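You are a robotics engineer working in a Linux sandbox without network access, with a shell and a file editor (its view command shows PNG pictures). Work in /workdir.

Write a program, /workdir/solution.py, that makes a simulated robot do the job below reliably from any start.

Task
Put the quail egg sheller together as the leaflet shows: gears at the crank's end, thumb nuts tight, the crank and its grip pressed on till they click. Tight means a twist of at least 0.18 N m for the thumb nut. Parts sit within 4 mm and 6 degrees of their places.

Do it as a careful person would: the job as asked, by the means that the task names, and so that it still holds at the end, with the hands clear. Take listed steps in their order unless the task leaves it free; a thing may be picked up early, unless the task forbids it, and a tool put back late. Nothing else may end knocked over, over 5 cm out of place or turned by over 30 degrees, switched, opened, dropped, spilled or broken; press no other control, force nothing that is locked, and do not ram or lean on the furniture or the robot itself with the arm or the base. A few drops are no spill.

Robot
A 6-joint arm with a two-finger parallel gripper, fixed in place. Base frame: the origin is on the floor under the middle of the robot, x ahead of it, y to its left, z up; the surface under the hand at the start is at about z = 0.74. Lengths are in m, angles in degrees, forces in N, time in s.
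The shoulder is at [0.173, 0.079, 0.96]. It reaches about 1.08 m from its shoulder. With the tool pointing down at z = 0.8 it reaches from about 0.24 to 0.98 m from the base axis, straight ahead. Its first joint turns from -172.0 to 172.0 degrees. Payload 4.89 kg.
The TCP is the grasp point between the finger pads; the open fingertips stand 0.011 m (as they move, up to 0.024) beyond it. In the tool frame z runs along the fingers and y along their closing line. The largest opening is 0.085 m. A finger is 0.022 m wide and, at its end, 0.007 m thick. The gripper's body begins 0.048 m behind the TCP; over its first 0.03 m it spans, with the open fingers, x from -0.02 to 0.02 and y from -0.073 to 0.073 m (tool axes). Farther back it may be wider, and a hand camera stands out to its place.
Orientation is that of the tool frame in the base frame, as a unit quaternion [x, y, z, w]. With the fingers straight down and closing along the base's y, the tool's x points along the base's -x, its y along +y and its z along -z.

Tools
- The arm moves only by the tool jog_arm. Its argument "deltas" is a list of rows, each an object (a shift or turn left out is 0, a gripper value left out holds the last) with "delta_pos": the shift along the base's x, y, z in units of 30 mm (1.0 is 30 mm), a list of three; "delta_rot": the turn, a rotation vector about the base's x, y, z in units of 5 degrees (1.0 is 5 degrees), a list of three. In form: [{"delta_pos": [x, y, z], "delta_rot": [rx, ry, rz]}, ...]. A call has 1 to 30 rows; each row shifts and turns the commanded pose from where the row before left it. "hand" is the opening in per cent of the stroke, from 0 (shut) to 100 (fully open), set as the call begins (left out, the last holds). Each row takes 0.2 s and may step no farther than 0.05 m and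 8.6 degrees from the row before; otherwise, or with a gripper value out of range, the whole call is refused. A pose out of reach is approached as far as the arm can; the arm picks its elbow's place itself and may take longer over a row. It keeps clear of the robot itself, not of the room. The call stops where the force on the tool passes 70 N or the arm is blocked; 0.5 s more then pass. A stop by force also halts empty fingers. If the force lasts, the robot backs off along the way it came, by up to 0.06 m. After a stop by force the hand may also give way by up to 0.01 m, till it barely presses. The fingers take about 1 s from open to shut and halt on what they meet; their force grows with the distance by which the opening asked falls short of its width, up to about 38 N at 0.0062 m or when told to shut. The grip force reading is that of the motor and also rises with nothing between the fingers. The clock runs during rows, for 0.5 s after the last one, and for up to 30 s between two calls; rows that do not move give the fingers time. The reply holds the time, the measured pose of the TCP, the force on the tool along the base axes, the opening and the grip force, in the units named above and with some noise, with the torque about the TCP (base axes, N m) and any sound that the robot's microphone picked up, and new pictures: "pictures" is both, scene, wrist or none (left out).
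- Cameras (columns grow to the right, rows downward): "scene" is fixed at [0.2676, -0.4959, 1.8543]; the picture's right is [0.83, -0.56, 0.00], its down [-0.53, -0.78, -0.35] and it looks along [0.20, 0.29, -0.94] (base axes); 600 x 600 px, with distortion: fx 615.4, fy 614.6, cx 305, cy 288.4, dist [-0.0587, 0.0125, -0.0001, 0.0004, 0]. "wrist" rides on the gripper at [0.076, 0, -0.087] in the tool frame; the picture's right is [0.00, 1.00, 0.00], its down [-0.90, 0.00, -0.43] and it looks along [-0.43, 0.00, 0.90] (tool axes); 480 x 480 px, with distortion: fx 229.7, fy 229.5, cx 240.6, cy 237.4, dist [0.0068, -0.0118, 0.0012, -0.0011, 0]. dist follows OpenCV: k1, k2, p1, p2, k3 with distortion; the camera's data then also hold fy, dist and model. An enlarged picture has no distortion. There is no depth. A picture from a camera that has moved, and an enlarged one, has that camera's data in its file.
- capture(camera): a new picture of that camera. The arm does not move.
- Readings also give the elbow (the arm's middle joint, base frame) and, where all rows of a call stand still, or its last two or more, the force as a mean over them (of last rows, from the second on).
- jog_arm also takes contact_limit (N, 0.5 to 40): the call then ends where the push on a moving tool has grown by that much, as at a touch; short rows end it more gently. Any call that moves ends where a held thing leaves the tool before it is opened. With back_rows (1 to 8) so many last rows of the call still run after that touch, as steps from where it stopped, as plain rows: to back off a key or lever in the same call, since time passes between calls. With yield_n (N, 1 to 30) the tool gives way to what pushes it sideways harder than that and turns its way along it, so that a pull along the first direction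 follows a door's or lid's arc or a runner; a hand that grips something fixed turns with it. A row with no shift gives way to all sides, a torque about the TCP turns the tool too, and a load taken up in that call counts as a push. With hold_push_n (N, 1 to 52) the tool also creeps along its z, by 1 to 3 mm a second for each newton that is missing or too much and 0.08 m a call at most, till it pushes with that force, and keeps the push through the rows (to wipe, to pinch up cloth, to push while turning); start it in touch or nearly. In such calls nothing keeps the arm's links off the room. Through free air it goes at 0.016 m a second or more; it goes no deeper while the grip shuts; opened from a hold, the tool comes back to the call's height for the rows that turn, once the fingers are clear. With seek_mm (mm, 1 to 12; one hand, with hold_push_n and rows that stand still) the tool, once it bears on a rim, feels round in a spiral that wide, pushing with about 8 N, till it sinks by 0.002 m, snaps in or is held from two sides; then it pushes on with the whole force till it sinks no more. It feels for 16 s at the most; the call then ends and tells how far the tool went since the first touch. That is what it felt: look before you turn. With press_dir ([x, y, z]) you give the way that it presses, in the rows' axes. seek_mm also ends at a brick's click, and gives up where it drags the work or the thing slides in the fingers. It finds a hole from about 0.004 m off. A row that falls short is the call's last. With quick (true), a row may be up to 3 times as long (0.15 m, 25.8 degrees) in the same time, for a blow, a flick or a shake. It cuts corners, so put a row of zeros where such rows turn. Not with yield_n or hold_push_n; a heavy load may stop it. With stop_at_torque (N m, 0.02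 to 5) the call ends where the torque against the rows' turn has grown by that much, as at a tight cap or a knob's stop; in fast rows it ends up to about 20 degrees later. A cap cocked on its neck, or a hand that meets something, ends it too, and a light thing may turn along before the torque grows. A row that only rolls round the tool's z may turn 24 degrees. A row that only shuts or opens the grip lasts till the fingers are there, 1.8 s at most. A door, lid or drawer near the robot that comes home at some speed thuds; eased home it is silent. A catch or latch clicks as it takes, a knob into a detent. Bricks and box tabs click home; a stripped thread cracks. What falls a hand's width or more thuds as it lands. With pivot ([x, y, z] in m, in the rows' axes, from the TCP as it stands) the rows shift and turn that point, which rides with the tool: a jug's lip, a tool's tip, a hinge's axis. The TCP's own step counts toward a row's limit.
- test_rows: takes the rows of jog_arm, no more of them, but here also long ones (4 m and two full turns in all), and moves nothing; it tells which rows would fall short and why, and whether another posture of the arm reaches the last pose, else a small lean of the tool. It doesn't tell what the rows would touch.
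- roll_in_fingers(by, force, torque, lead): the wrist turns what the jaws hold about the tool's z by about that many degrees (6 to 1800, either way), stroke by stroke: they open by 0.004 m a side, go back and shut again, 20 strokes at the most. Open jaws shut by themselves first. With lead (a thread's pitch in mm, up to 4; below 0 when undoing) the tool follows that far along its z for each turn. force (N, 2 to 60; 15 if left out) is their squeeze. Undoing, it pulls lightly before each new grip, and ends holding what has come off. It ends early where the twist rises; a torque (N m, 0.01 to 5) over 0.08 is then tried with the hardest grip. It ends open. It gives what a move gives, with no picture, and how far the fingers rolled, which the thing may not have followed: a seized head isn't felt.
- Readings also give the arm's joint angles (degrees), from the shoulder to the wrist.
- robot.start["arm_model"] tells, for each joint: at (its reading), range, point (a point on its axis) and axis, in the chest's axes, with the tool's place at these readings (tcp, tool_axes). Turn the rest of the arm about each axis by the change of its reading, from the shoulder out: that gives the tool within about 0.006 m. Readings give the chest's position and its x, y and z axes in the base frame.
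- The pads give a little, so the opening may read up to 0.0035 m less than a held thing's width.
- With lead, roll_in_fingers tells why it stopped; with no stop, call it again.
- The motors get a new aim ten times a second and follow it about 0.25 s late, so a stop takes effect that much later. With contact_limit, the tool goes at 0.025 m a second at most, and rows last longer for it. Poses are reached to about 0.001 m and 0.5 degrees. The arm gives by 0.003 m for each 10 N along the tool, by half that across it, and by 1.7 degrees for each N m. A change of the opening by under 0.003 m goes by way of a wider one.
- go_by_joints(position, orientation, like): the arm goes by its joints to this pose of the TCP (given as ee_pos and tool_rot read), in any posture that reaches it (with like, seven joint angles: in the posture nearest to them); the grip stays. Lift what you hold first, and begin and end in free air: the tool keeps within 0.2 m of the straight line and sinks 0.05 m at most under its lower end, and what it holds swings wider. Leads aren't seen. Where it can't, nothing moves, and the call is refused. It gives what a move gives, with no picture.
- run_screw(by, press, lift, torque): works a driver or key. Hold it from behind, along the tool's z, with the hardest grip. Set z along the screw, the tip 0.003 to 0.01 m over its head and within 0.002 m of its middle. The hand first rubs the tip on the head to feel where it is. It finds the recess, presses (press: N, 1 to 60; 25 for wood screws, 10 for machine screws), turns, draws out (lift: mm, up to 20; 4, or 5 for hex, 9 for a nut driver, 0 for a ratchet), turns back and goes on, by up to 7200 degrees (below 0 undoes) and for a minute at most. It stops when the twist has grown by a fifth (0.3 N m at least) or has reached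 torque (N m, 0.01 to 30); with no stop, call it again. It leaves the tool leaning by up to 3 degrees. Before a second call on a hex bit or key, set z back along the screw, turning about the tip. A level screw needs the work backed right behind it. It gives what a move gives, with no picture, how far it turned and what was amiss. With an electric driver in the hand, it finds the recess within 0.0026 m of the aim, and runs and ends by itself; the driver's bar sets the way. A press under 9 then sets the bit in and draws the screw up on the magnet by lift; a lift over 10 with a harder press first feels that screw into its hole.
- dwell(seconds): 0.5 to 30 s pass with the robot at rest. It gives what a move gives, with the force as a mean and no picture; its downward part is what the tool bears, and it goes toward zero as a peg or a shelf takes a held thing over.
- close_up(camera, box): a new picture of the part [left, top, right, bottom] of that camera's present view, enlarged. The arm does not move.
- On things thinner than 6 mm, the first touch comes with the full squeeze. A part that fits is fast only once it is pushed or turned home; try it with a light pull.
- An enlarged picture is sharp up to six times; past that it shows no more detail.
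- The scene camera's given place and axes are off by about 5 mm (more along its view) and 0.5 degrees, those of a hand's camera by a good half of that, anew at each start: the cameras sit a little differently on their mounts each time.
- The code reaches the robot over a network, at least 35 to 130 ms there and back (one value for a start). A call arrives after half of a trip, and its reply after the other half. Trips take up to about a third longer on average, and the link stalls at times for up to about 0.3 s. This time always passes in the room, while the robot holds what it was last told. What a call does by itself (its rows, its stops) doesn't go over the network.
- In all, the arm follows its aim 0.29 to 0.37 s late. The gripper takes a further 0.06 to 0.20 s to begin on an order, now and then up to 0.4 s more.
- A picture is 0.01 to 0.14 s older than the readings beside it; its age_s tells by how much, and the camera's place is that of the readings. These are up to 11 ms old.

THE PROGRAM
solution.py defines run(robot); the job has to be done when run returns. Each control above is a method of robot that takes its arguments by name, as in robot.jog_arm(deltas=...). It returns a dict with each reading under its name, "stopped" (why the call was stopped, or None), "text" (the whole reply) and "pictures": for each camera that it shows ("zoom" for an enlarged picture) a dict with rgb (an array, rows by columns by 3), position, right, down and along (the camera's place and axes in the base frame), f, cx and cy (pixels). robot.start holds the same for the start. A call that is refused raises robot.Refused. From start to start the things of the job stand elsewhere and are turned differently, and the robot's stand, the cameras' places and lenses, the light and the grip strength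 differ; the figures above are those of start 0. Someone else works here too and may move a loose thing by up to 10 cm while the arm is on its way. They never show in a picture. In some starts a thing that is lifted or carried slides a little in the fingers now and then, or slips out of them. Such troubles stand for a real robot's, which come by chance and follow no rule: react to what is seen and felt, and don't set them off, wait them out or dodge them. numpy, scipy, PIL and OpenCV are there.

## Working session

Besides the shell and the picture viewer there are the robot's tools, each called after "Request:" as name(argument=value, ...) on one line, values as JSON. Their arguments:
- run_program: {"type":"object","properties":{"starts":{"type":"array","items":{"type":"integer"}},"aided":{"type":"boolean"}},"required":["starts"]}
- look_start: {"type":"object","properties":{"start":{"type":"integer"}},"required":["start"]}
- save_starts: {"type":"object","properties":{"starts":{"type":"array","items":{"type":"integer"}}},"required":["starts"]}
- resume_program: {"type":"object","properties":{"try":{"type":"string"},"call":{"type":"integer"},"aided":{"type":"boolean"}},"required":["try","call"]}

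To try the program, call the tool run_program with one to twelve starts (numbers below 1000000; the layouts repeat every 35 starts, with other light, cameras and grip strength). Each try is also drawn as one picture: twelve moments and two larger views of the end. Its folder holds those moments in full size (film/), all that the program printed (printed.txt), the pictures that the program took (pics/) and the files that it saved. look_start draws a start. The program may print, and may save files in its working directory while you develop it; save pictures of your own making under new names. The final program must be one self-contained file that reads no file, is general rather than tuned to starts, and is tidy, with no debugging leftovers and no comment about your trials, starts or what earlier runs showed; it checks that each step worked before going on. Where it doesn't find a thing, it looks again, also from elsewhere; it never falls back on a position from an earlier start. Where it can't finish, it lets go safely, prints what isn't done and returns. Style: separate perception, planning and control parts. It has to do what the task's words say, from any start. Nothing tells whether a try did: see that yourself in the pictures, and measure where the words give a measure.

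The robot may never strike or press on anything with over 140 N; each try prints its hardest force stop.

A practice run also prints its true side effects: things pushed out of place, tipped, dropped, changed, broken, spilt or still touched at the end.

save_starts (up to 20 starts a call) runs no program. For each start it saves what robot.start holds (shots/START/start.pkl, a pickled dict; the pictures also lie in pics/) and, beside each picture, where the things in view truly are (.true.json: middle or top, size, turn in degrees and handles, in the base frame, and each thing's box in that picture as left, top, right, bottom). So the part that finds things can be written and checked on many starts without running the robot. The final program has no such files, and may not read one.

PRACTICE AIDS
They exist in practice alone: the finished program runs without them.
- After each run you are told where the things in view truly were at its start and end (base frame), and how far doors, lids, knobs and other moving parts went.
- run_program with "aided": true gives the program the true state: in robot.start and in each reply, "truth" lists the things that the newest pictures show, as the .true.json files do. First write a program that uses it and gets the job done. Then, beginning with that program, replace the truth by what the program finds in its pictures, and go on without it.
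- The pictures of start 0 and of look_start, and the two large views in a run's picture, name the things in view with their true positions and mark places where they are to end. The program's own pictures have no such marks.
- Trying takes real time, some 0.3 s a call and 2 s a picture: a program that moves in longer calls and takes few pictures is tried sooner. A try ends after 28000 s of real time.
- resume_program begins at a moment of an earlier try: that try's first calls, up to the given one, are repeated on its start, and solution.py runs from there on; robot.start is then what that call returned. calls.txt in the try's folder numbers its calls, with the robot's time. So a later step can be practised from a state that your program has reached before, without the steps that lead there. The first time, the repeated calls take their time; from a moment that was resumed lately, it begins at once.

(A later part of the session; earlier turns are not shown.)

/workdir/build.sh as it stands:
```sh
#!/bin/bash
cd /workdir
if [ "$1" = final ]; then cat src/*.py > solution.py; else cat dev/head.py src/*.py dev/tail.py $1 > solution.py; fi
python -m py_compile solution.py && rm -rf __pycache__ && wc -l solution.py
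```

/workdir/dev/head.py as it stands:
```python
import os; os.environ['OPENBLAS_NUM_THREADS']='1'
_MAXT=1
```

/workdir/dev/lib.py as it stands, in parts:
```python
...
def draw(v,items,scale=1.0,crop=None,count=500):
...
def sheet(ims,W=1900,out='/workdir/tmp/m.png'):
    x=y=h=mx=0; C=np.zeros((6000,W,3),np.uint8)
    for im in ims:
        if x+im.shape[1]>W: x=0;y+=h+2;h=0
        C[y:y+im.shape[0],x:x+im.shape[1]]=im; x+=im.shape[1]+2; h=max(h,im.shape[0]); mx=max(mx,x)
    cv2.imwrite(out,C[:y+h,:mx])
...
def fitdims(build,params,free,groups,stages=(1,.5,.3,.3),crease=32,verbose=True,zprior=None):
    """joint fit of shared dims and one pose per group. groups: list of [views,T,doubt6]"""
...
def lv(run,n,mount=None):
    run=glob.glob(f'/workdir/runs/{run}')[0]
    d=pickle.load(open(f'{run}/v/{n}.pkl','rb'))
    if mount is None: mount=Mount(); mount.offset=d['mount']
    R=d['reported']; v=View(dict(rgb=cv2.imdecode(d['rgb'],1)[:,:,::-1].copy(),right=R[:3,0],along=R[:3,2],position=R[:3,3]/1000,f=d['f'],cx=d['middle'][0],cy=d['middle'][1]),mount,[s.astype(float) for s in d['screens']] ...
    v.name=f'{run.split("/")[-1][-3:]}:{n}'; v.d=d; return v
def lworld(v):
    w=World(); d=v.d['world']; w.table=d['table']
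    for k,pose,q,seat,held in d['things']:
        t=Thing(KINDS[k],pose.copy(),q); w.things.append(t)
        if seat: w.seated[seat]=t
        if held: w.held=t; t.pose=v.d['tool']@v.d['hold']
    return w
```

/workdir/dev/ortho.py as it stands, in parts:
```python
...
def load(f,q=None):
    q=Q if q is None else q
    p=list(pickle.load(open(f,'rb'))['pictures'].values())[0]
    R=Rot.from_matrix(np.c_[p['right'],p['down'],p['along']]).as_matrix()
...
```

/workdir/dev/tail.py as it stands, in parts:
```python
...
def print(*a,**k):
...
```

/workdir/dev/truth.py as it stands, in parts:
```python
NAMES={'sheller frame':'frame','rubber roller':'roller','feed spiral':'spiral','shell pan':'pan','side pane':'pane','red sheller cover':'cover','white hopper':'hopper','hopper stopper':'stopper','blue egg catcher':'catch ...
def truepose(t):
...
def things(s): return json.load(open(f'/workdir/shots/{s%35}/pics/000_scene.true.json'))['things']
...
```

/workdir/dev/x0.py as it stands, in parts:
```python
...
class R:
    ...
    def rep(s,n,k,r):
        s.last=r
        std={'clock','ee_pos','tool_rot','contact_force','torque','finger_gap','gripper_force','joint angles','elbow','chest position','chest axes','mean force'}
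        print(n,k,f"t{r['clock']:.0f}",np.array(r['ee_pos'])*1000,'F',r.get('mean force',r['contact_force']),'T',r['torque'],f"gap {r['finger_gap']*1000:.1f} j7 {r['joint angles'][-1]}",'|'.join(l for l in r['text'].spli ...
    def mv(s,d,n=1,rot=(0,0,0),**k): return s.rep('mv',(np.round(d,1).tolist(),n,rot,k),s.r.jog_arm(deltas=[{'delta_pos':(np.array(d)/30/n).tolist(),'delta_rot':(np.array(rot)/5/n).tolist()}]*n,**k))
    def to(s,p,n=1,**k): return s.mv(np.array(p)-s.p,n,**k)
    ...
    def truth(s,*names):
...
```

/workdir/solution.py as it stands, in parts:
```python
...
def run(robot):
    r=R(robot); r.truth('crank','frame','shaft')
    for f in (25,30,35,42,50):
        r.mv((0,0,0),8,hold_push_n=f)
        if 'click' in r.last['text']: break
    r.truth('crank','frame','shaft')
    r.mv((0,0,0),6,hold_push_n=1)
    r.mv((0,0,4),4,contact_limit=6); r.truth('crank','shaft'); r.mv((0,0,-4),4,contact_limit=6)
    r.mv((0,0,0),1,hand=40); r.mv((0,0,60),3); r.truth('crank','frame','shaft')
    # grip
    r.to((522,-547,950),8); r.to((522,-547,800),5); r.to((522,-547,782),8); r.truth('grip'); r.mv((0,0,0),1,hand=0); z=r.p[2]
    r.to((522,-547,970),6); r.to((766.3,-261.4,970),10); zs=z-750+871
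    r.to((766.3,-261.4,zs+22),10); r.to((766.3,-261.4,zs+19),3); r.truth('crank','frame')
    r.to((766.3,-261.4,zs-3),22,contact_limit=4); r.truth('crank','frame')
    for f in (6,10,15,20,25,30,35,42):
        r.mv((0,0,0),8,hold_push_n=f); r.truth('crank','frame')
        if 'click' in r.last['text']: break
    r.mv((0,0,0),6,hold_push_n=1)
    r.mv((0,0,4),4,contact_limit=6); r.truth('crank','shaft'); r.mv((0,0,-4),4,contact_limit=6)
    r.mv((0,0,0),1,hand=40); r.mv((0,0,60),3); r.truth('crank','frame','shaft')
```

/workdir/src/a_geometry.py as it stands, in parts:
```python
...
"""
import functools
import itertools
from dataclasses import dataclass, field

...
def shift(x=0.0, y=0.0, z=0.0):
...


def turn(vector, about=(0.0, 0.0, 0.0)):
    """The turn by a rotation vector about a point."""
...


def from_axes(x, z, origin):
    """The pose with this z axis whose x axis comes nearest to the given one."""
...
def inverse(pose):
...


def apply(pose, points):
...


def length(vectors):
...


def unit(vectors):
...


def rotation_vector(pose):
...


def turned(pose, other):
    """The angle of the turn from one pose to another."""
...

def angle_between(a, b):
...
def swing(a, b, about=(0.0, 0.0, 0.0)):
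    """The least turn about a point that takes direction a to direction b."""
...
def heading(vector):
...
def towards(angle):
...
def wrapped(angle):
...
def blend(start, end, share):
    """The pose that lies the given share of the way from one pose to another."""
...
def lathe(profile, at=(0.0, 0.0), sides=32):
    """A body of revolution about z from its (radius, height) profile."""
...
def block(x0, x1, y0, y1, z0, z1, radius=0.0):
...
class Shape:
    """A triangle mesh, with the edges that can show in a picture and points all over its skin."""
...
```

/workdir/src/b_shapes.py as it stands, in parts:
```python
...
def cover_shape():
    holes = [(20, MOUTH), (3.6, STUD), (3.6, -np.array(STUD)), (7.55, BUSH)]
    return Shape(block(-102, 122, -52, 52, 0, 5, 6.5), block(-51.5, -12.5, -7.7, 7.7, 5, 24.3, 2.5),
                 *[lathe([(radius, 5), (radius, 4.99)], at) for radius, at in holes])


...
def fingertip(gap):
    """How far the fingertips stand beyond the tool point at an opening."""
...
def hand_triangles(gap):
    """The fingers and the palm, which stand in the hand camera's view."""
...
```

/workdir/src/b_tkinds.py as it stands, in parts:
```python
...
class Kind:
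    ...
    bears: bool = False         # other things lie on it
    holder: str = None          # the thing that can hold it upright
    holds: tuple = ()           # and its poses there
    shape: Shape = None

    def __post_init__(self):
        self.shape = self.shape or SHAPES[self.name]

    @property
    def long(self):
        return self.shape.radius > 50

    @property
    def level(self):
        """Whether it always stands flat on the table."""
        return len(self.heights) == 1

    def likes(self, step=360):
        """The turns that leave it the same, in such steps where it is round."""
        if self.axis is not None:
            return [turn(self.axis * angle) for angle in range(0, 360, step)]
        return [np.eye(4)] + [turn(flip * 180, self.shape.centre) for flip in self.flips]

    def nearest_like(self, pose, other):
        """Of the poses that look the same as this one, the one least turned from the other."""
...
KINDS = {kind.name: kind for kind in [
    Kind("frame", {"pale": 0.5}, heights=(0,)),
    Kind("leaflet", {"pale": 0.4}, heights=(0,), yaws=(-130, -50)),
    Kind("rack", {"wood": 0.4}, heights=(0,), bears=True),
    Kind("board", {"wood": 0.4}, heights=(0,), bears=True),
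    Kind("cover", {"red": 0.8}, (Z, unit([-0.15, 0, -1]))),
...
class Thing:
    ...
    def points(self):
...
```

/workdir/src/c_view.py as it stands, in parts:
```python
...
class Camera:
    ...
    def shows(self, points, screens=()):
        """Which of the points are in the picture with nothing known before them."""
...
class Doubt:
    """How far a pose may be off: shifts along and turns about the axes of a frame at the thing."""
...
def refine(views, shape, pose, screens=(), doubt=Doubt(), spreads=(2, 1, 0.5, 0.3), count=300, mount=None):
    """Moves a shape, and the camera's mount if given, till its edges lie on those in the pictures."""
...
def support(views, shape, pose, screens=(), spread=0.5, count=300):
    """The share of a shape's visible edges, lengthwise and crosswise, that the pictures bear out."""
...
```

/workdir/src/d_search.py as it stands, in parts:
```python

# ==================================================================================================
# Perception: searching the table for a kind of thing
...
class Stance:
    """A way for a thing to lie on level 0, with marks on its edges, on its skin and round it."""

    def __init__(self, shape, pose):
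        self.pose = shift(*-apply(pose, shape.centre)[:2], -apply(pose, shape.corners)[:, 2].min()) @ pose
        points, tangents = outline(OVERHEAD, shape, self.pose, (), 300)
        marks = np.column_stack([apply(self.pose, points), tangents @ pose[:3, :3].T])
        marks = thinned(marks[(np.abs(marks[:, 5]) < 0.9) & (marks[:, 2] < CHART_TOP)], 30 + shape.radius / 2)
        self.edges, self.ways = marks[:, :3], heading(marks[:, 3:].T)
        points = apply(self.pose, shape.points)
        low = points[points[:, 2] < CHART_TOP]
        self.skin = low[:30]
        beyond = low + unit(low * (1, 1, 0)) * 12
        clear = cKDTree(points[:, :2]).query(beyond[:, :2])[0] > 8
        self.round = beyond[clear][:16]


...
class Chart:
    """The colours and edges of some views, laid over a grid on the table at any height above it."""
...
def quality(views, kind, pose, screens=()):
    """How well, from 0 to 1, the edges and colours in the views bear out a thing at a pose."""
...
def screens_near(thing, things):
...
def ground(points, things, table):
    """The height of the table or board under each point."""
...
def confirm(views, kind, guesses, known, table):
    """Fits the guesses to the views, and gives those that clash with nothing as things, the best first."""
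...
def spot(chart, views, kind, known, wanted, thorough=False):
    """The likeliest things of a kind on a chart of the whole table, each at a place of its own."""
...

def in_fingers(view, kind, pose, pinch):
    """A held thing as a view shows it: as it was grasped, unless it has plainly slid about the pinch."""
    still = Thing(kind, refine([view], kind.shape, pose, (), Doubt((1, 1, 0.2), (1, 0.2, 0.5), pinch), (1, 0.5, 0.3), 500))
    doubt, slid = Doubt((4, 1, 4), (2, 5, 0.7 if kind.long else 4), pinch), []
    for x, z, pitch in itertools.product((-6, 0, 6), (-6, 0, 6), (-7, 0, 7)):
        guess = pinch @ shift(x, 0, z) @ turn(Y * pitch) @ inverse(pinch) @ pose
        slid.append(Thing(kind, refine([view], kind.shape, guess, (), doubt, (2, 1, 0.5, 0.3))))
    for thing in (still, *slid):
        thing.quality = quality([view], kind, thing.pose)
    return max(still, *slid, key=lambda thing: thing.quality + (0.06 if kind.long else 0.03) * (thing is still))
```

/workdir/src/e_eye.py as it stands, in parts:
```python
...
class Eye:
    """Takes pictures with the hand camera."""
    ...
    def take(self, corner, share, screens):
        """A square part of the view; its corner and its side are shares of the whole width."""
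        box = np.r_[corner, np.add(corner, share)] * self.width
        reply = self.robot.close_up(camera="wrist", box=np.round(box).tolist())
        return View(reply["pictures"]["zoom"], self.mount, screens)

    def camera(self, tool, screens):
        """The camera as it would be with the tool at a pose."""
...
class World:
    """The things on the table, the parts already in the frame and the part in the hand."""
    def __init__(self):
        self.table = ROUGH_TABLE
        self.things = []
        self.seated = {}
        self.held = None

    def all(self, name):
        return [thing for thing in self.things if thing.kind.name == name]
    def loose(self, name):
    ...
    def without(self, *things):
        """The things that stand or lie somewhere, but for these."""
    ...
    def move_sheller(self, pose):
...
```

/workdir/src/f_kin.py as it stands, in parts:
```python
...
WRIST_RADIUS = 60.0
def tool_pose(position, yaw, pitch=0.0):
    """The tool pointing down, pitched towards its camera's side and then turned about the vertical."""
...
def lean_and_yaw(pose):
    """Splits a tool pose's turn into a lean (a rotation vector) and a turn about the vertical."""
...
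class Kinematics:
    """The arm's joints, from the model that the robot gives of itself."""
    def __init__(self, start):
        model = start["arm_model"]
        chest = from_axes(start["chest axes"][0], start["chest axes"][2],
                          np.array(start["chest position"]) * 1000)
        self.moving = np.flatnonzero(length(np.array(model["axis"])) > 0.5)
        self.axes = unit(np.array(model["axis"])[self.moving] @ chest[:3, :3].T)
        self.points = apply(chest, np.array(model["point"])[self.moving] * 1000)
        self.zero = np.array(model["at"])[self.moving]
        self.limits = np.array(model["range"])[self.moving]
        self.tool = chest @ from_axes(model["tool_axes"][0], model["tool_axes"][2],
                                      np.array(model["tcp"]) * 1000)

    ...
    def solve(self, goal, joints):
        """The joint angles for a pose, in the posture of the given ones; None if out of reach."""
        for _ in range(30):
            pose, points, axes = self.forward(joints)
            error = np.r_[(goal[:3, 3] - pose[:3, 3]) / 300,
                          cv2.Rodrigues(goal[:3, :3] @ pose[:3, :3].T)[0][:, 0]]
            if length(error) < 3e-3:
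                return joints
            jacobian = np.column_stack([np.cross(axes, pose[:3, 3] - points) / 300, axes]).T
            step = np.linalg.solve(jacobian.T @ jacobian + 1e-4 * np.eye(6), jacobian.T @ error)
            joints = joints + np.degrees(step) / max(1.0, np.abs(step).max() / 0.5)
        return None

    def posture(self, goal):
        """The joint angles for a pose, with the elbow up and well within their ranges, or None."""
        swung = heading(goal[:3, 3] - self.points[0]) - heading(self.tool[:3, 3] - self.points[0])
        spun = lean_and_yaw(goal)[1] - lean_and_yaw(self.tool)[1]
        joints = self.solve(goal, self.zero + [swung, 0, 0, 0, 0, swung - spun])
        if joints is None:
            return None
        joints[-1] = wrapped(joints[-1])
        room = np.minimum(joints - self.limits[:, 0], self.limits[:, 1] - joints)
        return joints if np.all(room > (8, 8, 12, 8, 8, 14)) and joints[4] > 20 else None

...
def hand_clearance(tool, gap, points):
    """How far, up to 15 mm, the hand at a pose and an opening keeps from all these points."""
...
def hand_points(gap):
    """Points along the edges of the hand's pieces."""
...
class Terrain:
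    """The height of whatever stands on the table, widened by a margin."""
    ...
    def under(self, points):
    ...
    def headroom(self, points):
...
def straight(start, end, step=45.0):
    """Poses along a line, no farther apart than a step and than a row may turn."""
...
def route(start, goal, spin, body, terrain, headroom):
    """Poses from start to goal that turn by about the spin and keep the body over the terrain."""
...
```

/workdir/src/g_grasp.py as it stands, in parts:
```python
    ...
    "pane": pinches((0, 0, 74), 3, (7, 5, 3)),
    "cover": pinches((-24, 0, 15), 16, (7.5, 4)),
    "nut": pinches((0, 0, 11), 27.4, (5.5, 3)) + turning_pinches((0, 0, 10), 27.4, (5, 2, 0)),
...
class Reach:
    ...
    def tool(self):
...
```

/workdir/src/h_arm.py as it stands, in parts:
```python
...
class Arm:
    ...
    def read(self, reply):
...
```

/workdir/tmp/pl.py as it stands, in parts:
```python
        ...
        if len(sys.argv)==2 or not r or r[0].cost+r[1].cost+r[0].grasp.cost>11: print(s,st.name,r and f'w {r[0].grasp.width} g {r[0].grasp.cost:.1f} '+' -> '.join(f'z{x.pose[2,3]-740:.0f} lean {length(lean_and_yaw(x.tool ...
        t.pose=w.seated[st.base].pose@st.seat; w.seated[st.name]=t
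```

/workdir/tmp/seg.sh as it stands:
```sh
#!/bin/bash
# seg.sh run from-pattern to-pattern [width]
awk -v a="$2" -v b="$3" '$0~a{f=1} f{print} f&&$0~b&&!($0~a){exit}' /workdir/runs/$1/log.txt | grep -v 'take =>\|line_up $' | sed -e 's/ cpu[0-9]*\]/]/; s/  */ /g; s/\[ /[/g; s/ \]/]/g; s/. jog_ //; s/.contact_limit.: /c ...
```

View /workdir/tmp/m.png

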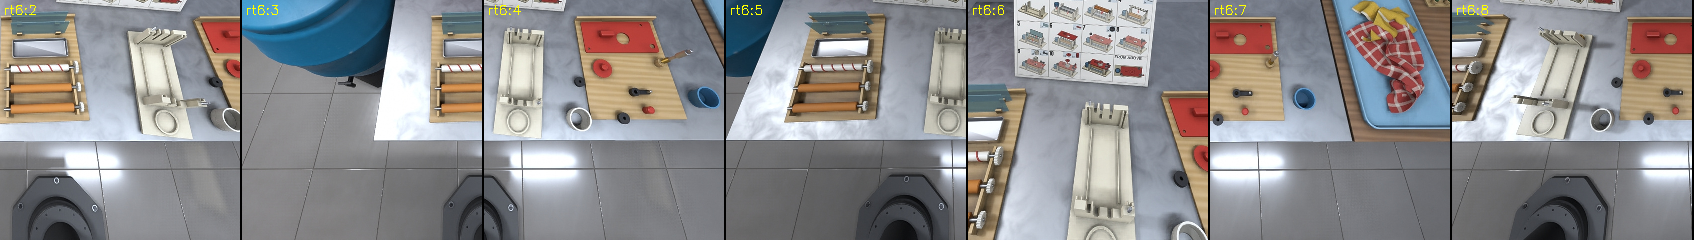

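```bash
cd /workdir; grep -h 'measure_hold.*cover\|check.*cover\|study.*cover' runs/01[12]*/log.txt | sed 's/  */ /g' | cut -c1-170; python tmp/hold.py cover; python tmp/pl.py 13 20 25 27 34 2
```

```text
[312 469s cpu78] study => True cover q0.73 c[ 735.6 -374.6 762.3] yaw -89.9 up[-0. 0. 57.3] true-est [-0.6 -0.4 -0.3] tilt 0 yaw -90.0
[326 491s cpu79] measure_hold => cover q0.44 change [1.6 2.8 7.2] r[-1.6 -0.2 -0.1] true-est [ -7.4 0.5 -21.9] tilt 0 yaw -90.0
[333 501s cpu82] study => True cover q0.77 c[ 731.7 -372.3 762.4] yaw -90.1 up[ 0. 0. 57.3] true-est [-0.7 0.3 -0.4] tilt 0 yaw -90.0
[346 518s cpu83] measure_hold => cover q0.70 change [-0.2 -2.2 -0.2] r[ 2.7 0.3 -0.2] true-est [-1.4 0. 0. ] tilt 1 yaw -90.0
[353 525s cpu84] measure_hold => cover q0.73 change [ 0.1 -0.2 0.6] r[ 0.3 -0. 0.1] true-est [-1.5 -0.1 -0.4] tilt 2 yaw -98.0
[367 546s cpu85] check => cover q0.78 off [ 0.2 -0.9 -0.2] r[-0.1 0. 0.1] true-est [-0.7 -0.1 -0.4] tilt 0 yaw -98.0
[362 574s cpu84] study => True cover q0.70 c[ 634.8 -375.4 761.8] yaw -90.0 up[ 0. 0. 57.3] true-est [0.2 0.4 0.2] tilt 0 yaw -90.0
[374 592s cpu84] measure_hold => cover q0.68 change [-0.1 4. 0.3] r[-0.1 -0.3 0.1] true-est [-0.3 0.4 1. ] tilt 1 yaw -90.0
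[381 602s cpu85] measure_hold => cover q0.75 change [ 0.2 -0.3 -0. ] r[ 0.2 -0.1 -0.1] true-est [0.5 0.3 0.6] tilt 0 yaw -177.0
[388 608s cpu86] measure_hold => cover q0.74 change [ 0.1 0.1 -0. ] r[ 0.1 -0. -0. ] true-est [0.7 0.8 0.7] tilt 0 yaw -177.0
[395 613s cpu87] measure_hold => cover q0.74 change [ 0.1 0.3 -0.3] r[0. 0. 0.1] true-est [0.6 0.6 0.7] tilt 0 yaw -177.0
[311 510s cpu82] study => True cover q0.71 c[ 585.1 -375. 762. ] yaw -90.0 up[ 0. 0. 57.3] true-est [-0.1 0. -0. ] tilt 0 yaw -90.0
[325 530s cpu82] measure_hold => cover q0.67 change [-0.4 -2.6 -0.1] r[ 2.6 0.2 -0.1] true-est [-1.8 0.3 0.8] tilt 0 yaw -90.0
[332 538s cpu83] measure_hold => cover q0.75 change [ 0. 0. -0.] r[ 0.1 -0.3 0.1] true-est [-0.3 -1.2 0. ] tilt 3 yaw -26.0
[357 573s cpu84] check => cover q0.70 off [ 0.6 -0.7 0. ] r[-0.2 0. 0. ] true-est [-0.3 0.4 -0. ] tilt 0 yaw -26.0
[317 540s cpu80] study => True cover q0.76 c[ 684.8 -425. 761.9] yaw -90.1 up[ 0. 0. 57.3] true-est [0.2 0. 0.1] tilt 0 yaw -90.0
[327 553s cpu81] measure_hold => cover q0.57 change [ 0.2 -1. -5.7] r[1.1 0.1 0. ] true-est [-3.5 -0.1 -5.7] tilt 0 yaw -90.0
[334 565s cpu83] measure_hold => cover q0.69 change [ 0.4 -2. 6. ] r[1.4 0.3 0.1] true-est [0.9 0.5 0.8] tilt 1 yaw 90.0
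[351 590s cpu84] check => cover q0.75 off [-0.1 -1.1 0.4] r[-0.2 0. 0.2] true-est [ 0. 0.2 -0.1] tilt 0 yaw 90.0
[351 570s cpu87] study => True cover q0.75 c[ 735.4 -524.3 762. ] yaw -90.0 up[-0. 0. 57.3] true-est [-0.4 -0.7 0. ] tilt 0 yaw -90.0
[362 588s cpu88] measure_hold => cover q0.70 change [-0.5 -2.5 -0.1] r[ 1.3 0.5 -0.2] true-est [-1. -0.1 0.2] tilt 0 yaw -90.0
[369 596s cpu89] measure_hold => cover q0.74 change [-0.6 -0.3 -0.1] r[-0.4 -0.3 0.1] true-est [-0.1 -1.3 0.1] tilt 1 yaw -5.0
[382 617s cpu90] check => cover q0.75 off [0.5 0. 0.1] r[ 0.1 0.1 -0. ] true-est [-0.3 -0.9 -0.3] tilt 0 yaw -6.0
012_start12 111 cover [-0.3 -2.8  0.1  1.2  5.6 11.6  7.9  7.5  0.8] 0.52
012_start24 117 cover [-0.5  0.4 -0.6  3.5  0.3  0.   0.1  7.4  0.7] 0.75
012_start24 121 cover [-0.7  0.9 -0.7  3.6  0.3  0.1  0.1  7.4  0.8] 0.74
012_start24 125 cover [-0.6  0.7 -0.7  3.9  0.4  0.   0.   7.5  0.8] 0.75
012_start26 107 cover [-0.2 -2.9 -0.3  1.   5.7  0.   0.   8.   0.6] 0.8
012_start4 107 cover [-0.4 -2.5 -1.   1.5  5.5  0.   0.1  7.2  0.6] 0.73
012_start6 114 cover [ 0.  -3.8 -0.6  1.1  5.4  0.   0.1  8.   0.7] 0.8
cover 7 mean [-0.4 -1.4 -0.5  2.3  3.3  1.7  1.2  7.6  0.7] std [0.2 1.8 0.3 1.2 2.6 4.1 2.7 0.3 0.1]
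13 stopper None 0.8s
20 stopper None 1.0s
25 second nut None 0.1s
25 stopper None 0.4s
27 first roller None 0.1s
27 stopper None 0.6s
34 first nut None 0.1s
2 catcher None 0.3s
```

```bash
cd /workdir; cat > tmp/t.py <<'E'
import os; os.environ['OPENBLAS_NUM_THREADS']='1'
exec(open('dev/lib.py').read()); exec(open('dev/truth.py').read())
G=[];ims=[]
for f in sorted(glob.glob('runs/012*/log.txt')):
    run=f.split('/')[1]; ns=[]; wait=None
    for l in open(f):
        if 'take =>' in l:
            ns.append(int(l.split()[-1]))
            if wait:
                v=lv(run,ns[-1]); T=lworld(v).all('cover')[0].pose; G.append([[lv(run,n) for n in wait]+[v],T,(5,5,.1,.05,.05,5)]); wait=None
        if 'study => True cover' in l: wait=ns[-3:]
        if 'check => cover' in l: wait=None
def build(x0=-102,x1=122,w=52,hx0=-51.5,hx1=-12.5,hy0=-7.7,hy1=7.7,hz=24.3,mx=22,my=-6,t=5):
    holes = [(20, (mx,my)), (3.6, STUD), (3.6, -np.array(STUD)), (7.55, BUSH)]
    return [block(x0,x1,-w,w,0,t,6.5),block(hx0,hx1,hy0,hy1,t,hz,2.5),*[lathe([(radius, t), (radius, t-.01)], at) for radius, at in holes]]
p=dict(x0=-102,x1=122,w=52,hx0=-51.5,hx1=-12.5,hy0=-7.7,hy1=7.7,hz=24.3,mx=22,my=-6,t=5)
fitdims(build,p,['x1','w','hx0','hx1','hy0','hy1','hz','mx','my','t'],G,(2,1,.5,.3))
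ims=[draw(v,[(SHAPES['cover'],G[-1][1])]) for v in G[-1][0]]
for run,n in (('012_start6',114),('012_start24',117),('012_start26',107),('012_start12',111)):
    v=lv(run,n); ims.append(draw(v,[(SHAPES['cover'],lworld(v).held.pose),(Shape(hand_triangles(v.d['gap'])),v.d['tool'])])); print(v.d['gap'])
sheet(ims,1930)
E
python tmp/t.py; tmp/seg.sh 012_start24 '==== cover' 'measure_hold' 190 | tail -12
```

```text
support 0.78 {'x1': 122.06, 'w': 52.07, 'hx0': -51.24, 'hx1': -12.4, 'hy0': -3.51, 'hy1': 11.83, 'hz': 24.55, 'mx': 22.11, 'my': -5.94, 't': 5.13}
15.9
16.0
16.1
16.1
[362 574s] to_seat => width 16 gcost 0.0 [634.8 -341.4 781.5] lean[-0. -0. 0.] yaw 90 open 34 cost 1.8 -> [514.5 -39.2 866.3] lean[-0. -0. 0.] yaw 3 open 28 cost 1.4
[363 580s] 16 [1. -11.2 -163.] {'hand': 40.0} -> [636.1 -341.7 823.1] F [-0.2 1.1 -0.5] T [0.02,0.0,0.02] gap 33.6 
[365 582s] 4 [-1.3 0.3 -17.6] {cl5} -> [634.3 -340.9 806.5] F [-0.2 -0.4 0.3] T [0.0,0.01,-0.03] gap 33.6 
[366 583s] 1 [0.4 -0.4 -0.8] -> [635.2 -341.2 805.4] F [0. -0.2 -1.3] T [0.03,0.0,-0.04] gap 33.6 
[367 586s] 10 [-0.4 -0.2 -23.9] {cl5} -> [635.1 -342.4 781.1] F [-0.3 0.3 -0.1] T [0.03,0.02,0.0] gap 33.6 
[368 586s] 1 [-0.2 0.7 0.3] -> [634.2 -342. 781.2] F [-0.8 -0.2 0.5] T [-0.01,-0.04,-0.01] gap 33.6 
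[369 587s] 1 [0.5 0.4 0.2] -> [635.4 -340.8 781.2] F [-0.7 -0.4 0.1] T [-0.03,-0.02,-0.04] gap 33.6 
[370 588s] 1 [-0.4 -0.5 0.2] -> [635.1 -341.7 782.2] F [0.2 -0.8 -0.3] T [-0.02,0.02,-0.04] gap 33.6 
[371 590s] 1 [0. 0. 0.] {'hand': 0.0} -> [635.1 -341.8 782.5] F [-1. 1.6 3.3] T [0.09,0.24,0.02] gap 16.0 
[372 592s] 7 [-0.3 0.4 27.] {cl15} -> [634.4 -341.1 808.2] F [-0.5 -0.1 -1.8] T [0.07,-0.01,-0.05] gap 16.0 
[374 592s] scene view 114 cover
[374 592s] measure_hold => cover q0.68 change [-0.1 4. 0.3] r[-0.1 -0.3 0.1] true-est [-0.3 0.4 1.] tilt 1 yaw -90.0
```

View /workdir/tmp/m.png

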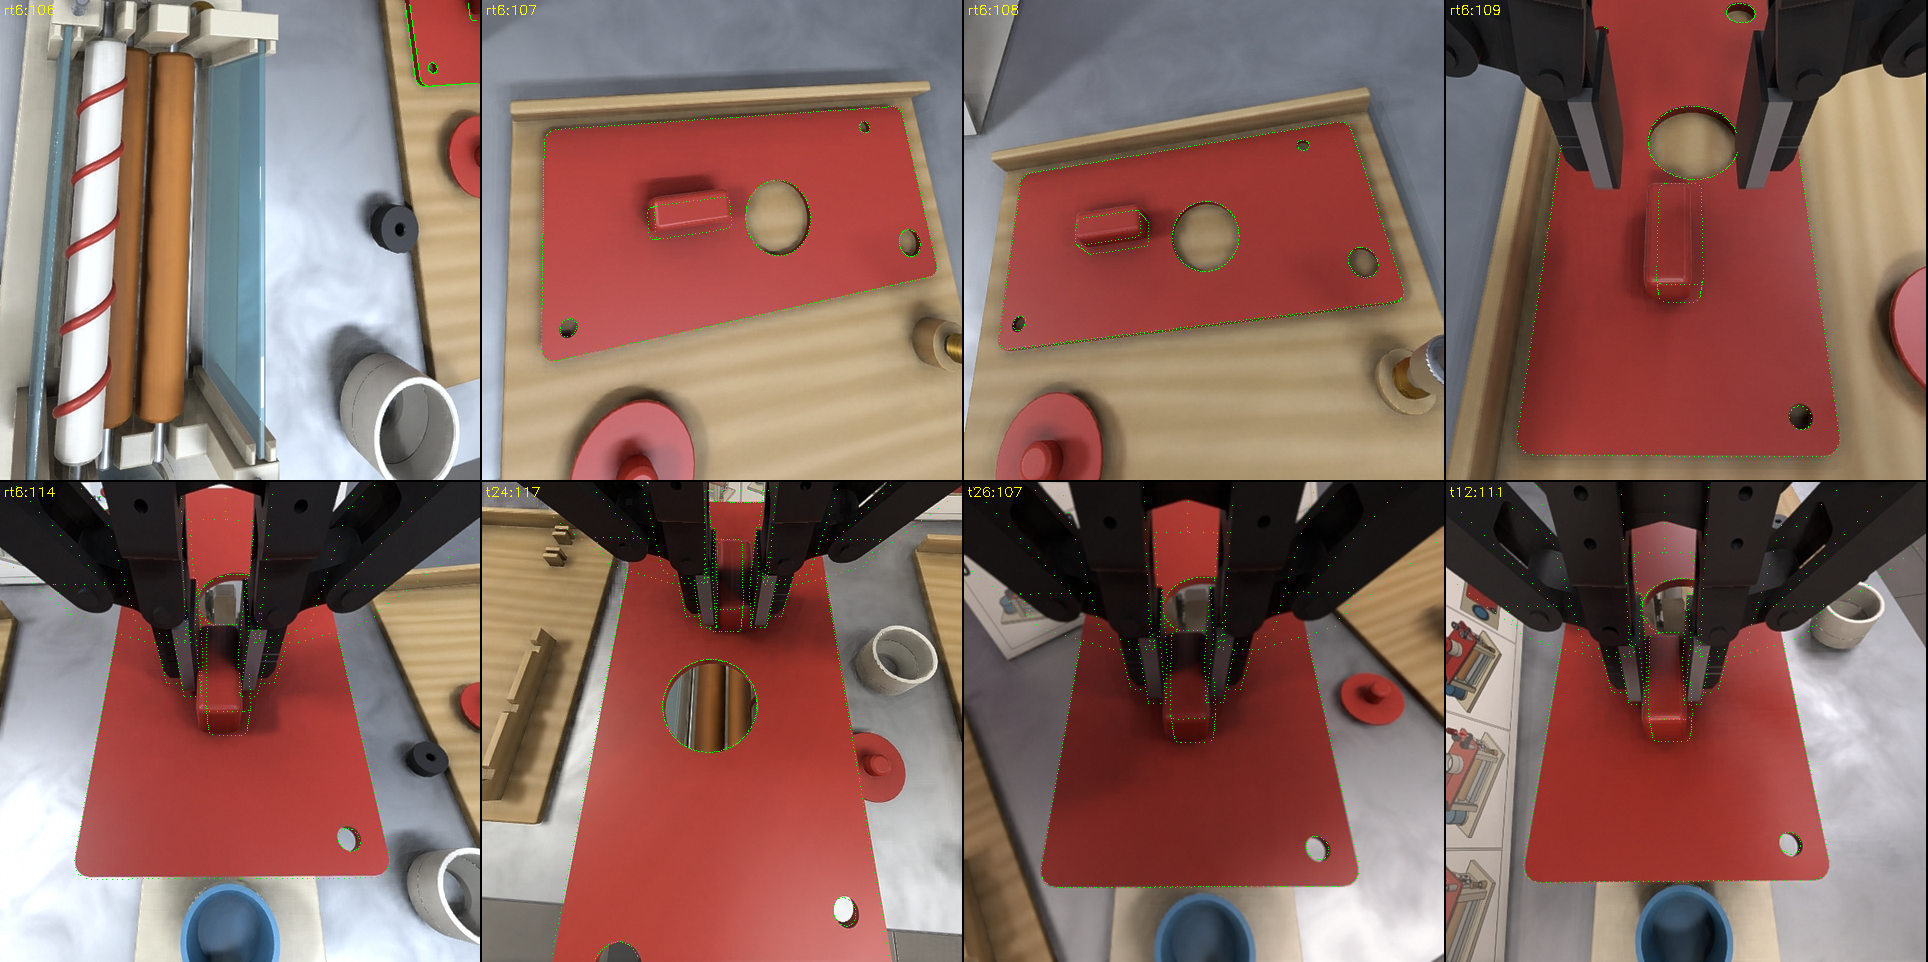

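```bash
cd /workdir; sed -i 's/block(-51.5, -12.5, -7.7, 7.7, 5, 24.3, 2.5)/block(-51.5, -12.5, -3.7, 11.7, 5, 24.5, 2.5)/' src/b_shapes.py; sed -i 's/pinches((-24, 0, 15), 16/pinches((-24, 4, 15), 16/' src/g_grasp.py
python - <<'E'
import cv2,numpy as np,json
ims=[]
for s,name in ((13,'stopper'),(20,'stopper'),(25,'stopper'),(27,'stopper'),(27,'roller'),(34,'nut'),(2,'catcher')):
    im=cv2.imread(f'/workdir/shots/{s}/pics/000_scene.png'); T=json.load(open(f'/workdir/shots/{s}/pics/000_scene.true.json'))['things']
    t=sorted([t for t in T if name in t['name']],key=lambda t:t['centre'][0])[0]; b=t['box']; c=np.array([b[0]+b[2],b[1]+b[3]])/2; print(s,t)
    k=270/(80 if name!='roller' else 200)
    ims.append(cv2.warpAffine(im,np.array([[k,0,135-k*c[0]],[0,k,135-k*c[1]]]),(270,270),flags=cv2.INTER_CUBIC))
cv2.imwrite('/workdir/tmp/m.png',np.hstack(ims))
E
```

```text
13 {'name': 'hopper stopper', 'centre': [0.67, -0.739, 0.753], 'size': [0.054, 0.054, 0.026], 'yaw': -162.0, 'tilt': 0, 'foot_top_z': [0.74, 0.766], 'box': [460, 198, 485, 221]}
20 {'name': 'hopper stopper', 'centre': [0.672, -0.701, 0.753], 'size': [0.054, 0.054, 0.026], 'yaw': -47.0, 'tilt': 0, 'foot_top_z': [0.74, 0.766], 'box': [471, 293, 493, 315]}
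25 {'name': 'hopper stopper', 'centre': [0.658, -0.703, 0.753], 'size': [0.054, 0.054, 0.026], 'yaw': 64.0, 'tilt': 0, 'foot_top_z': [0.74, 0.766], 'box': [465, 239, 488, 261]}
27 {'name': 'hopper stopper', 'centre': [0.66, -0.703, 0.753], 'size': [0.054, 0.054, 0.026], 'yaw': -156.0, 'tilt': 0, 'foot_top_z': [0.74, 0.766], 'box': [411, 144, 434, 165]}
27 {'name': 'rubber roller', 'centre': [0.486, 0.155, 0.751], 'size': [0.208, 0.022, 0.022], 'yaw': 92.0, 'tilt': 0, 'foot_top_z': [0.74, 0.762], 'box': [125, 418, 210, 493]}
34 {'name': 'thumb nut', 'centre': [0.434, -0.449, 0.748], 'size': [0.028, 0.027, 0.017], 'yaw': 8.0, 'tilt': 0, 'foot_top_z': [0.74, 0.757], 'box': [329, 381, 345, 397]}
2 {'name': 'blue egg catcher', 'centre': [0.334, -0.135, 0.759], 'size': [0.054, 0.055, 0.038], 'yaw': -55.0, 'tilt': 0, 'foot_top_z': [0.74, 0.778], 'box': [283, 343, 305, 359]}
```

View /workdir/tmp/m.png

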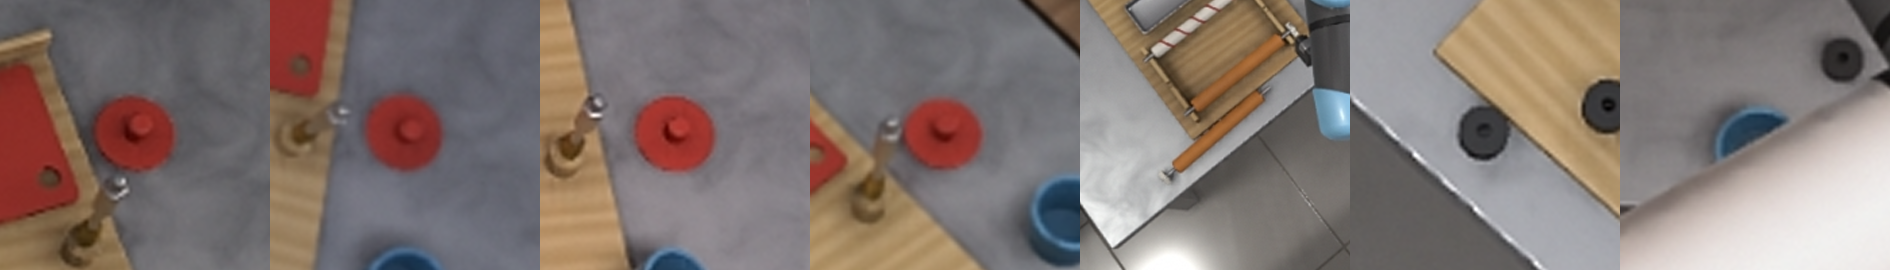

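```bash
cd /workdir; cat > tmp/t.py <<'E'
import os; os.environ['OPENBLAS_NUM_THREADS']='1'
exec(open('dev/lib.py').read()); exec(open('dev/truth.py').read())
np.set_printoptions(precision=0)
for s in range(35):
    st=pickle.load(open(f'shots/{s}/start.pkl','rb')); K=Kinematics(st)
    if s==0: print(K.limits.tolist(),K.points,K.axes.round(2),K.zero)
    T=things(s); d=[length(np.array(t['centre'][:2])*1000-K.points[0][:2]) for t in T]
    out=[]
    for i in (np.argmin(d),np.argmax(d)):
        p=np.array(T[i]['centre'])*1000+25*Z
        def sol(goal):
            sw=heading(goal[:3,3]-K.points[0])-heading(K.tool[:3,3]-K.points[0]); j=K.solve(goal,K.zero+[sw,0,0,0,0,sw]); return None if j is None else j[1:5]
        out.append(f"{T[i]['name'].split()[-1]} {d[i]:.0f} {sol(tool_pose(p,0))} {sol(tool_pose(p+90*Z,0))}")
    if min(d)<400 or max(d)>920: print(s,K.points[0],' | '.join(out))
E
python tmp/t.py
```

```text
[[-170.0, 170.0], [-95.0, 112.0], [2.0, 164.0], [-66.0, 273.0], [-170.0, 170.0], [-175.0, 175.0]] [[  60.   -0.  960.]
 [ 173.   79.  960.]
 [  91.  -32. 1383.]
 [ 314. -349. 1324.]
 [ 418. -276. 1324.]
 [ 475. -358. 1224.]] [[ 0.  0.  1.]
 [ 1.  1.  0.]
 [ 1.  1.  0.]
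 [-1. -1.  0.]
 [-1.  1.  0.]
 [ 0.  0. -1.]] [-55.   6.  93.  99.  90. -55.]
0 [ 60.  -0. 960.] roller 390 [ 10. 141. 150.  90.] [ -4. 135. 131.  90.] | catcher 808 [ 55.  62. 117.  90.] [ 50.  58. 108.  90.]
1 [ 60.   0. 960.] roller 394 [ 14. 141. 155.  90.] [ -1. 136. 135.  90.] | cover 756 [ 48.  75. 123.  90.] [ 42.  72. 114.  90.]
2 [ 60.  -0. 960.] catcher 306 [  2. 154. 156.  90.] [-18. 147. 129.  90.] | spiral 704 [ 43.  87. 130.  90.] [ 36.  84. 120.  90.]
5 [ 60.   0. 960.] roller 339 [  6. 149. 155.  90.] [-11. 143. 131.  90.] | stopper 857 [ 63.  47. 110.  90.] [ 58.  42. 101.  90.]
11 [ 60.  -0. 960.] roller 392 [ 14. 141. 155.  90.] [ -1. 136. 135.  90.] | shaft 787 [ 49.  66. 115.  90.] [ 44.  60. 105.  90.]
13 [ 60.   0. 960.] roller 408 [ 12. 138. 150.  90.] [ -1. 132. 131.  90.] | stopper 958 None None
15 [ 60.   0. 960.] roller 369 [ 12. 145. 156.  90.] [ -5. 139. 135.  90.] | shaft 863 [ 61.  43. 103.  90.] [58. 35. 93. 90.]
18 [ 60.  -0. 960.] pan 334 [  8. 150. 158.  90.] [-10. 144. 134.  90.] | shaft 763 [ 45.  72. 118.  90.] [ 41.  67. 107.  90.]
19 [ 60.  -0. 960.] roller 375 [  8. 143. 151.  90.] [ -6. 137. 131.  90.] | shaft 683 [ 36.  89. 125.  90.] [ 30.  84. 114.  90.]
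20 [ 60.   0. 960.] roller 466 [ 18. 129. 146.  90.] [  6. 124. 130.  90.] | stopper 931 None None
23 [ 60.   0. 960.] roller 352 [  5. 146. 152.  90.] [-10. 140. 130.  90.] | shaft 723 [ 41.  81. 122.  90.] [ 35.  76. 111.  90.]
25 [ 60.  -0. 960.] roller 465 [ 18. 129. 147.  90.] [  6. 124. 130.  90.] | stopper 923 [82.  8. 90. 90.] None
26 [ 60.   0. 960.] roller 383 [  9. 142. 151.  90.] [ -5. 136. 131.  90.] | catcher 738 [ 46.  79. 126.  90.] [ 40.  76. 116.  90.]
27 [ 60.   0. 960.] roller 453 [ 20. 131. 151.  90.] [  7. 127. 134.  90.] | stopper 924 [84.  4. 88. 90.] None
29 [ 60.   0. 960.] roller 350 [ 10. 148. 157.  90.] [ -8. 142. 134.  90.] | hopper 757 [ 48.  75. 123.  90.] [ 42.  71. 113.  90.]
31 [ 60.   0. 960.] roller 379 [ 11. 143. 153.  90.] [ -5. 137. 133.  90.] | stopper 808 [ 55.  62. 118.  90.] [ 50.  59. 108.  90.]
32 [ 60.   0. 960.] roller 391 [ 10. 140. 150.  90.] [ -4. 135. 131.  90.] | shaft 717 [ 40.  82. 122.  90.] [ 34.  77. 112.  90.]
33 [ 60.   0. 960.] roller 388 [ 12. 141. 153.  90.] [ -3. 136. 133.  90.] | catcher 792 [ 53.  67. 119.  90.] [ 47.  63. 110.  90.]
```

```bash
cd /workdir; mkdir -p old; cp -r src old/src_013; python - <<'E'
import re
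def sub(path,a,b,n=1):
    s=open(path).read(); assert s.count(a)>=1,(path,a); open(path,'w').write(s.replace(a,b) if n==0 else s.replace(a,b,n))
sub('src/f_kin.py','''        room = np.minimum(joints - self.limits[:, 0], self.limits[:, 1] - joints)
        return joints if np.all(room > (8, 8, 12, 8, 8, 14)) and joints[4] > 20 else None''',
'''        room = np.minimum(joints - self.limits[:, 0], self.limits[:, 1] - joints)
        return joints if np.all(room > (8, 8, 4, 8, 8, 14)) and min(joints[[2, 4]]) > 18 else None''')
s=open('src/f_kin.py').read()
s+='''

def descent(top, bottom, gates, pace, doubt):
    """Heights from top to bottom, a row for each: at the slow pace near the gates, else in long strides."""
    heights = []
    while top > bottom:
        near = any(-doubt - 1 < top - gate < doubt + 4 for gate in gates)
        top = max(top - (pace if near else 4), bottom)
        heights.append(top)
    return heights


def nearest_on(path, point):
    """The pose along a path that comes nearest to a point."""
    poses = []
    for here, there in zip(path, path[1:]):
        way = there[:3, 3] - here[:3, 3]
        poses.append(blend(here, there, np.clip((point - here[:3, 3]) @ way / (way @ way + 1e-9), 0, 1)))
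    return min(poses, key=lambda pose: length(pose[:3, 3] - point))


def next_nudge(pull, tried):
    """The small sideways shift, not yet tried, that lies nearest to where the felt forces point."""
    nudges = [0.9 * (a * X + b * towards(60)) for a, b in itertools.product(range(-3, 4), repeat=2)]
    return min((nudge for nudge in nudges if all(length(nudge - other) > 0.1 for other in tried)),
               key=lambda nudge: length(nudge - pull) + 0.3 * length(nudge))
'''
open('src/f_kin.py','w').write(s)
E
cat > src/g_grasp.py <<'E'


@dataclass(eq=False)
class Grasp:
    """A way to hold a part: the tool's pose in the part's own frame, and the width between the pads."""
    pose: np.ndarray
    width: float
    cost: float = 0.0
    fitting: bool = True        # the part can be fitted when it is held so


def pinches(centre, width, depths, cost=0.0, closing=Y, approach=-Z, pitches=(0,), asides=(0,), fitting=True):
    """Grasps across a point, with the fingertips so deep beyond it and pitched about the closing line."""
    level = from_axes(np.cross(closing, approach), approach, centre)
    return [Grasp(level @ turn(Y * pitch) @ shift(aside, 0, depth - fingertip(width)) @ turn(Z * half), width,
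                  cost + 0.4 * (depths[0] - depth) + 0.2 * abs(aside), fitting)
            for depth, pitch, aside, half in itertools.product(depths, pitches, asides, (0, 180))]


def turning_pinches(centre, width, depths):
    """Slanted grasps, by which a part can be laid on another side."""
    pitches = [side * pitch for pitch in (30, 45, 60, 90, 120, 135, 150) for side in (1, -1)] + [180]
    return pinches(centre, width, depths, 2.0, pitches=pitches, asides=(0, 4, -4), fitting=False)


def roller_pinches(middle, width):
    return [grasp for x in (0, -16, 16, -34, 34)
            for grasp in pinches((middle + x, 0, 0), width, (5, 3.5), abs(x) / 10)
            + pinches((middle + x, 0, 0), width, (2.2,), 5 + abs(x) / 10)]


SLANTS = (15, -15, 30, -30)
GRASPS = {
    "catcher": (pinches((0, 0, 36), 55, (12, 8)) + pinches((0, 0, 36), 55, (10,), 2, pitches=SLANTS)
                + pinches((0, 25, 32), 3.4, (7,), 5, unit([0, 1, -0.125]), unit([0, -0.125, -1]))
                + turning_pinches((0, 0, 32), 54, (10, 5, 0))),
    "pan": (pinches((0, 0, 10), 58, (4, 1)) + pinches((0, 28, 10), 2, (4, 1), 2)
            + turning_pinches((0, 0, 9), 58, (4, 0))),
    "roller": roller_pinches(4, 22),
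    "spiral": roller_pinches(9, 19),
    "pane": pinches((0, 0, 74), 3, (7, 5, 3)),
    "cover": pinches((-24, 4, 15), 16, (7.5, 4)) + pinches((-24, 4, 15), 16, (3,), 3, pitches=SLANTS),
    "nut": pinches((0, 0, 11), 27.4, (5.5, 3)) + turning_pinches((0, 0, 10), 27.4, (5, 2, 0)),
    "shaft": (pinches((0, 0, 100), 14, (9,))
              + pinches((0, 0, 100), 14, (5, 2, 0), 3, pitches=(*SLANTS, 45, -45, 60, -60), asides=(0, 4, -4))),
    "hopper": (pinches((0, 0, 28), 54, (6, 0)) + pinches((0, 0, 28), 54, (6,), 2, pitches=SLANTS)
               + pinches((0, 25.2, 35), 3.6, (6,), 5) + turning_pinches((0, 0, 23), 54, (8, 3))),
    "crank": pinches((0, 0, 9), 21.6, (6, 3)) + turning_pinches((0, 0, 8), 21.6, (4, 1)),
    "stopper": (pinches((0, 0, 18), 15.7, (5, 3)) + pinches((0, 0, 19), 15.7, (4, 2), 2, pitches=SLANTS)
                + turning_pinches((0, 0, 8.7), 53.7, (6, 2))),
    "grip": pinches((0, 0, 15), 17.9, (7, 2)) + turning_pinches((0, 0, 13), 17.9, (5, 2, 0)),
}


@dataclass
class Reach:
    """A grasp at one pose of its part, how far the fingers can open there, and how far above it they must stay."""
    grasp: Grasp
    pose: np.ndarray
    opening: float
    rise: float = 0.0
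    cost: float = 0.0

    @property
    def tool(self):
        return self.pose @ self.grasp.pose


@dataclass
class Step:
    """One part's way into the sheller."""
    name: str
    kind: str
    base: str                   # the step whose part it sits on
    place: np.ndarray           # its pose on that part
    gates: tuple                # heights over the seat at which it enters something, the highest first
    guided: float = 2.5         # the height from which it can go nowhere but to its seat
    finish: str = None          # "screw" or "click"

    def seat(self, world):
        return world.seated[self.base].pose @ self.place


def leaflet_steps(far):
    """The steps in the leaflet's order; of a pair, the part on the frame's far side (y = ±1) comes first."""
    def pair(kind, place, *rest):
        return [Step(f"{which} {kind}", kind, "frame", shift(side * place[0], side * place[1], place[2]), *rest)
                for which, side in (("first", far), ("second", -far))]

    return [Step("catcher", "catcher", "frame", shift(*RING, FLOOR), (7,)),
            Step("pan", "pan", "frame", shift(z=FLOOR), (WALL_TOP - FLOOR, 4.5)),
            *pair("roller", (0, ROLLER_Y, ROLLER_Z), (59, 50, 14), 8),
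            Step("spiral", "spiral", "frame", shift(0, SPIRAL_Y, SPIRAL_Z), (38, 30, 24), 10),
            *pair("pane", (0, PANE_Y, FLOOR), (WALL_TOP - FLOOR,), 45),
            Step("cover", "cover", "frame", shift(z=WALL_TOP), (STUD_TOP - WALL_TOP,), 10),
            *pair("nut", (*STUD, COVER_TOP), (STUD_TOP - COVER_TOP, 7), 9, "screw"),
            Step("shaft", "shaft", "frame", shift(*BUSH, FLOOR), (COVER_TOP - FLOOR, 64, 16.5, 10.5), 12),
            Step("hopper", "hopper", "cover", shift(*MOUTH, -2.3), (7.3,)),
            Step("crank", "crank", "shaft", shift(z=108), (12,), 14, "click"),
            Step("stopper", "stopper", "hopper", shift(z=34.3), (7.5,)),
            Step("grip", "grip", "crank", shift(CRANK_ARM, 0, 8.5), (16.5,), 18.5, "click")]


class Site:
    """Some poses of a thing (each with a cost) at which the hand may take it up or let it go."""

    def __init__(self, planner, thing, poses, taking, rises=(0,)):
        self.kinematics, self.table, self.poses, self.rises = planner.kinematics, planner.world.table, poses, rises
        self.slacks, self.least = ((9, 5, 3), 1.0) if taking else ((6, 3, 1.8), 0.4)
        centre, others = poses[0][0][:3, 3], planner.world.without(thing)
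        x, y = np.mgrid[-160:160:4, -160:160:4].reshape(2, -1) + centre[:2, None]
        points = np.concatenate([np.column_stack([x, y, np.full(x.size, self.table)])]
                                + [other.points for other in others])
        self.all_round = cKDTree(points[::8])
        points = points[length(points - centre) < 230]
        self.obstacles = points[points[:, 2] > ground(points, others, self.table) - 1]

    def best(self, grasp):
        """The best reach for a grasp that the hand has room for and the arm gets to, or None."""
        reaches = [self._reach(grasp, pose, rise, cost) for pose, cost in self.poses for rise in self.rises]
        reaches = sorted(filter(None, reaches), key=lambda reach: reach.cost)
        return next((reach for reach in reaches if self._within_reach(reach.tool)), None)

    def _reach(self, grasp, pose, rise, extra):
        tool = shift(z=rise) @ pose @ grasp.pose
        lean = angle_between(tool[:3, 2], -Z)
        if lean > 63 or hand_clearance(tool, grasp.width, self.obstacles) < self.least:
            return None
        options = []
        for slack in self.slacks:
            opening = min(grasp.width + 2 * slack, FULL_GAP)
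            room = min(hand_clearance(tool @ shift(z=-back), opening, self.obstacles) for back in (0, 20, 42))
            if room >= self.least:
                options.append((6 / (room + 0.5) + 6 / slack, opening))
            if room > 4:
                break
        if not options:
            return None
        cost, opening = min(options)
        twist = abs(lean_and_yaw(tool)[1] - heading(tool[:3, 3]))
        return Reach(grasp, pose, opening, rise, cost + extra + 0.4 * rise + (lean / 35) ** 2 + twist / 250)

    def _within_reach(self, tool):
        joints = self.kinematics.posture(tool)
        if joints is None or self.kinematics.posture(shift(z=90) @ tool) is None:
            return False
        wrist = self.kinematics.wrist(joints)
        return min(self.all_round.query(wrist)[0].min(), wrist[:, 2].min() - self.table) > WRIST_RADIUS + 8


class Planner:
    """Chooses grasps, places to lay things down and places to look from."""

    def __init__(self, kinematics, world, eye):
        self.kinematics, self.world, self.eye = kinematics, world, eye

    def terrain(self, margin=15, floor=35):
        return Terrain(self.world.without(), self.world.table + floor, margin)

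    def transfer(self, thing, goal, fitting, spoilt=()):
        """The best pair of reaches that takes a thing to a site, or None; spoilt grasps are the last choice."""
        kind = thing.kind
        start = Site(self, thing, [(thing.pose @ like, 0.0) for like in kind.likes(15)], True)
        best, lowest = None, np.inf
        for grasp in sorted(GRASPS[kind.name], key=lambda grasp: grasp.cost):
            cost = grasp.cost + 3 * spoilt.count(grasp)
            if cost + 3 > lowest or fitting and not grasp.fitting:
                continue
            if hand_clearance(grasp.pose, min(grasp.width + 6, FULL_GAP), kind.shape.points) < 0.5:
                continue
            take = start.best(grasp)
            leave = take and goal.best(grasp)
            if leave and cost + take.cost + leave.cost < lowest:
                best, lowest = (take, leave), cost + take.cost + leave.cost
        return best

    def seat_site(self, thing, step, near=None):
        """A part's seat as a site; if a pose is given, the part is best turned as it is there."""
        poses = [step.seat(self.world) @ like for like in thing.kind.likes(10 if thing.kind.long else 15)]
        rises = [rise for rise in (0, 3, 6, 9) if rise < step.guided and not (rise and step.finish)]
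        return Site(self, thing, [(pose, 0.0 if near is None else turned(pose, near) / 10) for pose in poses],
                    False, rises)

    def to_seat(self, thing, step, spoilt=()):
        return self.transfer(thing, self.seat_site(thing, step), True, spoilt)

    def free_sites(self, thing, ups):
        """Sites in the open for a thing, one for each of these directions of it to point up."""
        place = self.free_place(thing)
        for up in ups:
            stance = Stance(thing.kind.shape, swing(up, Z)).pose
            yield Site(self, thing, [(shift(*place) @ turn(Z * yaw) @ stance, 0.0) for yaw in range(0, 360, 30)], False)

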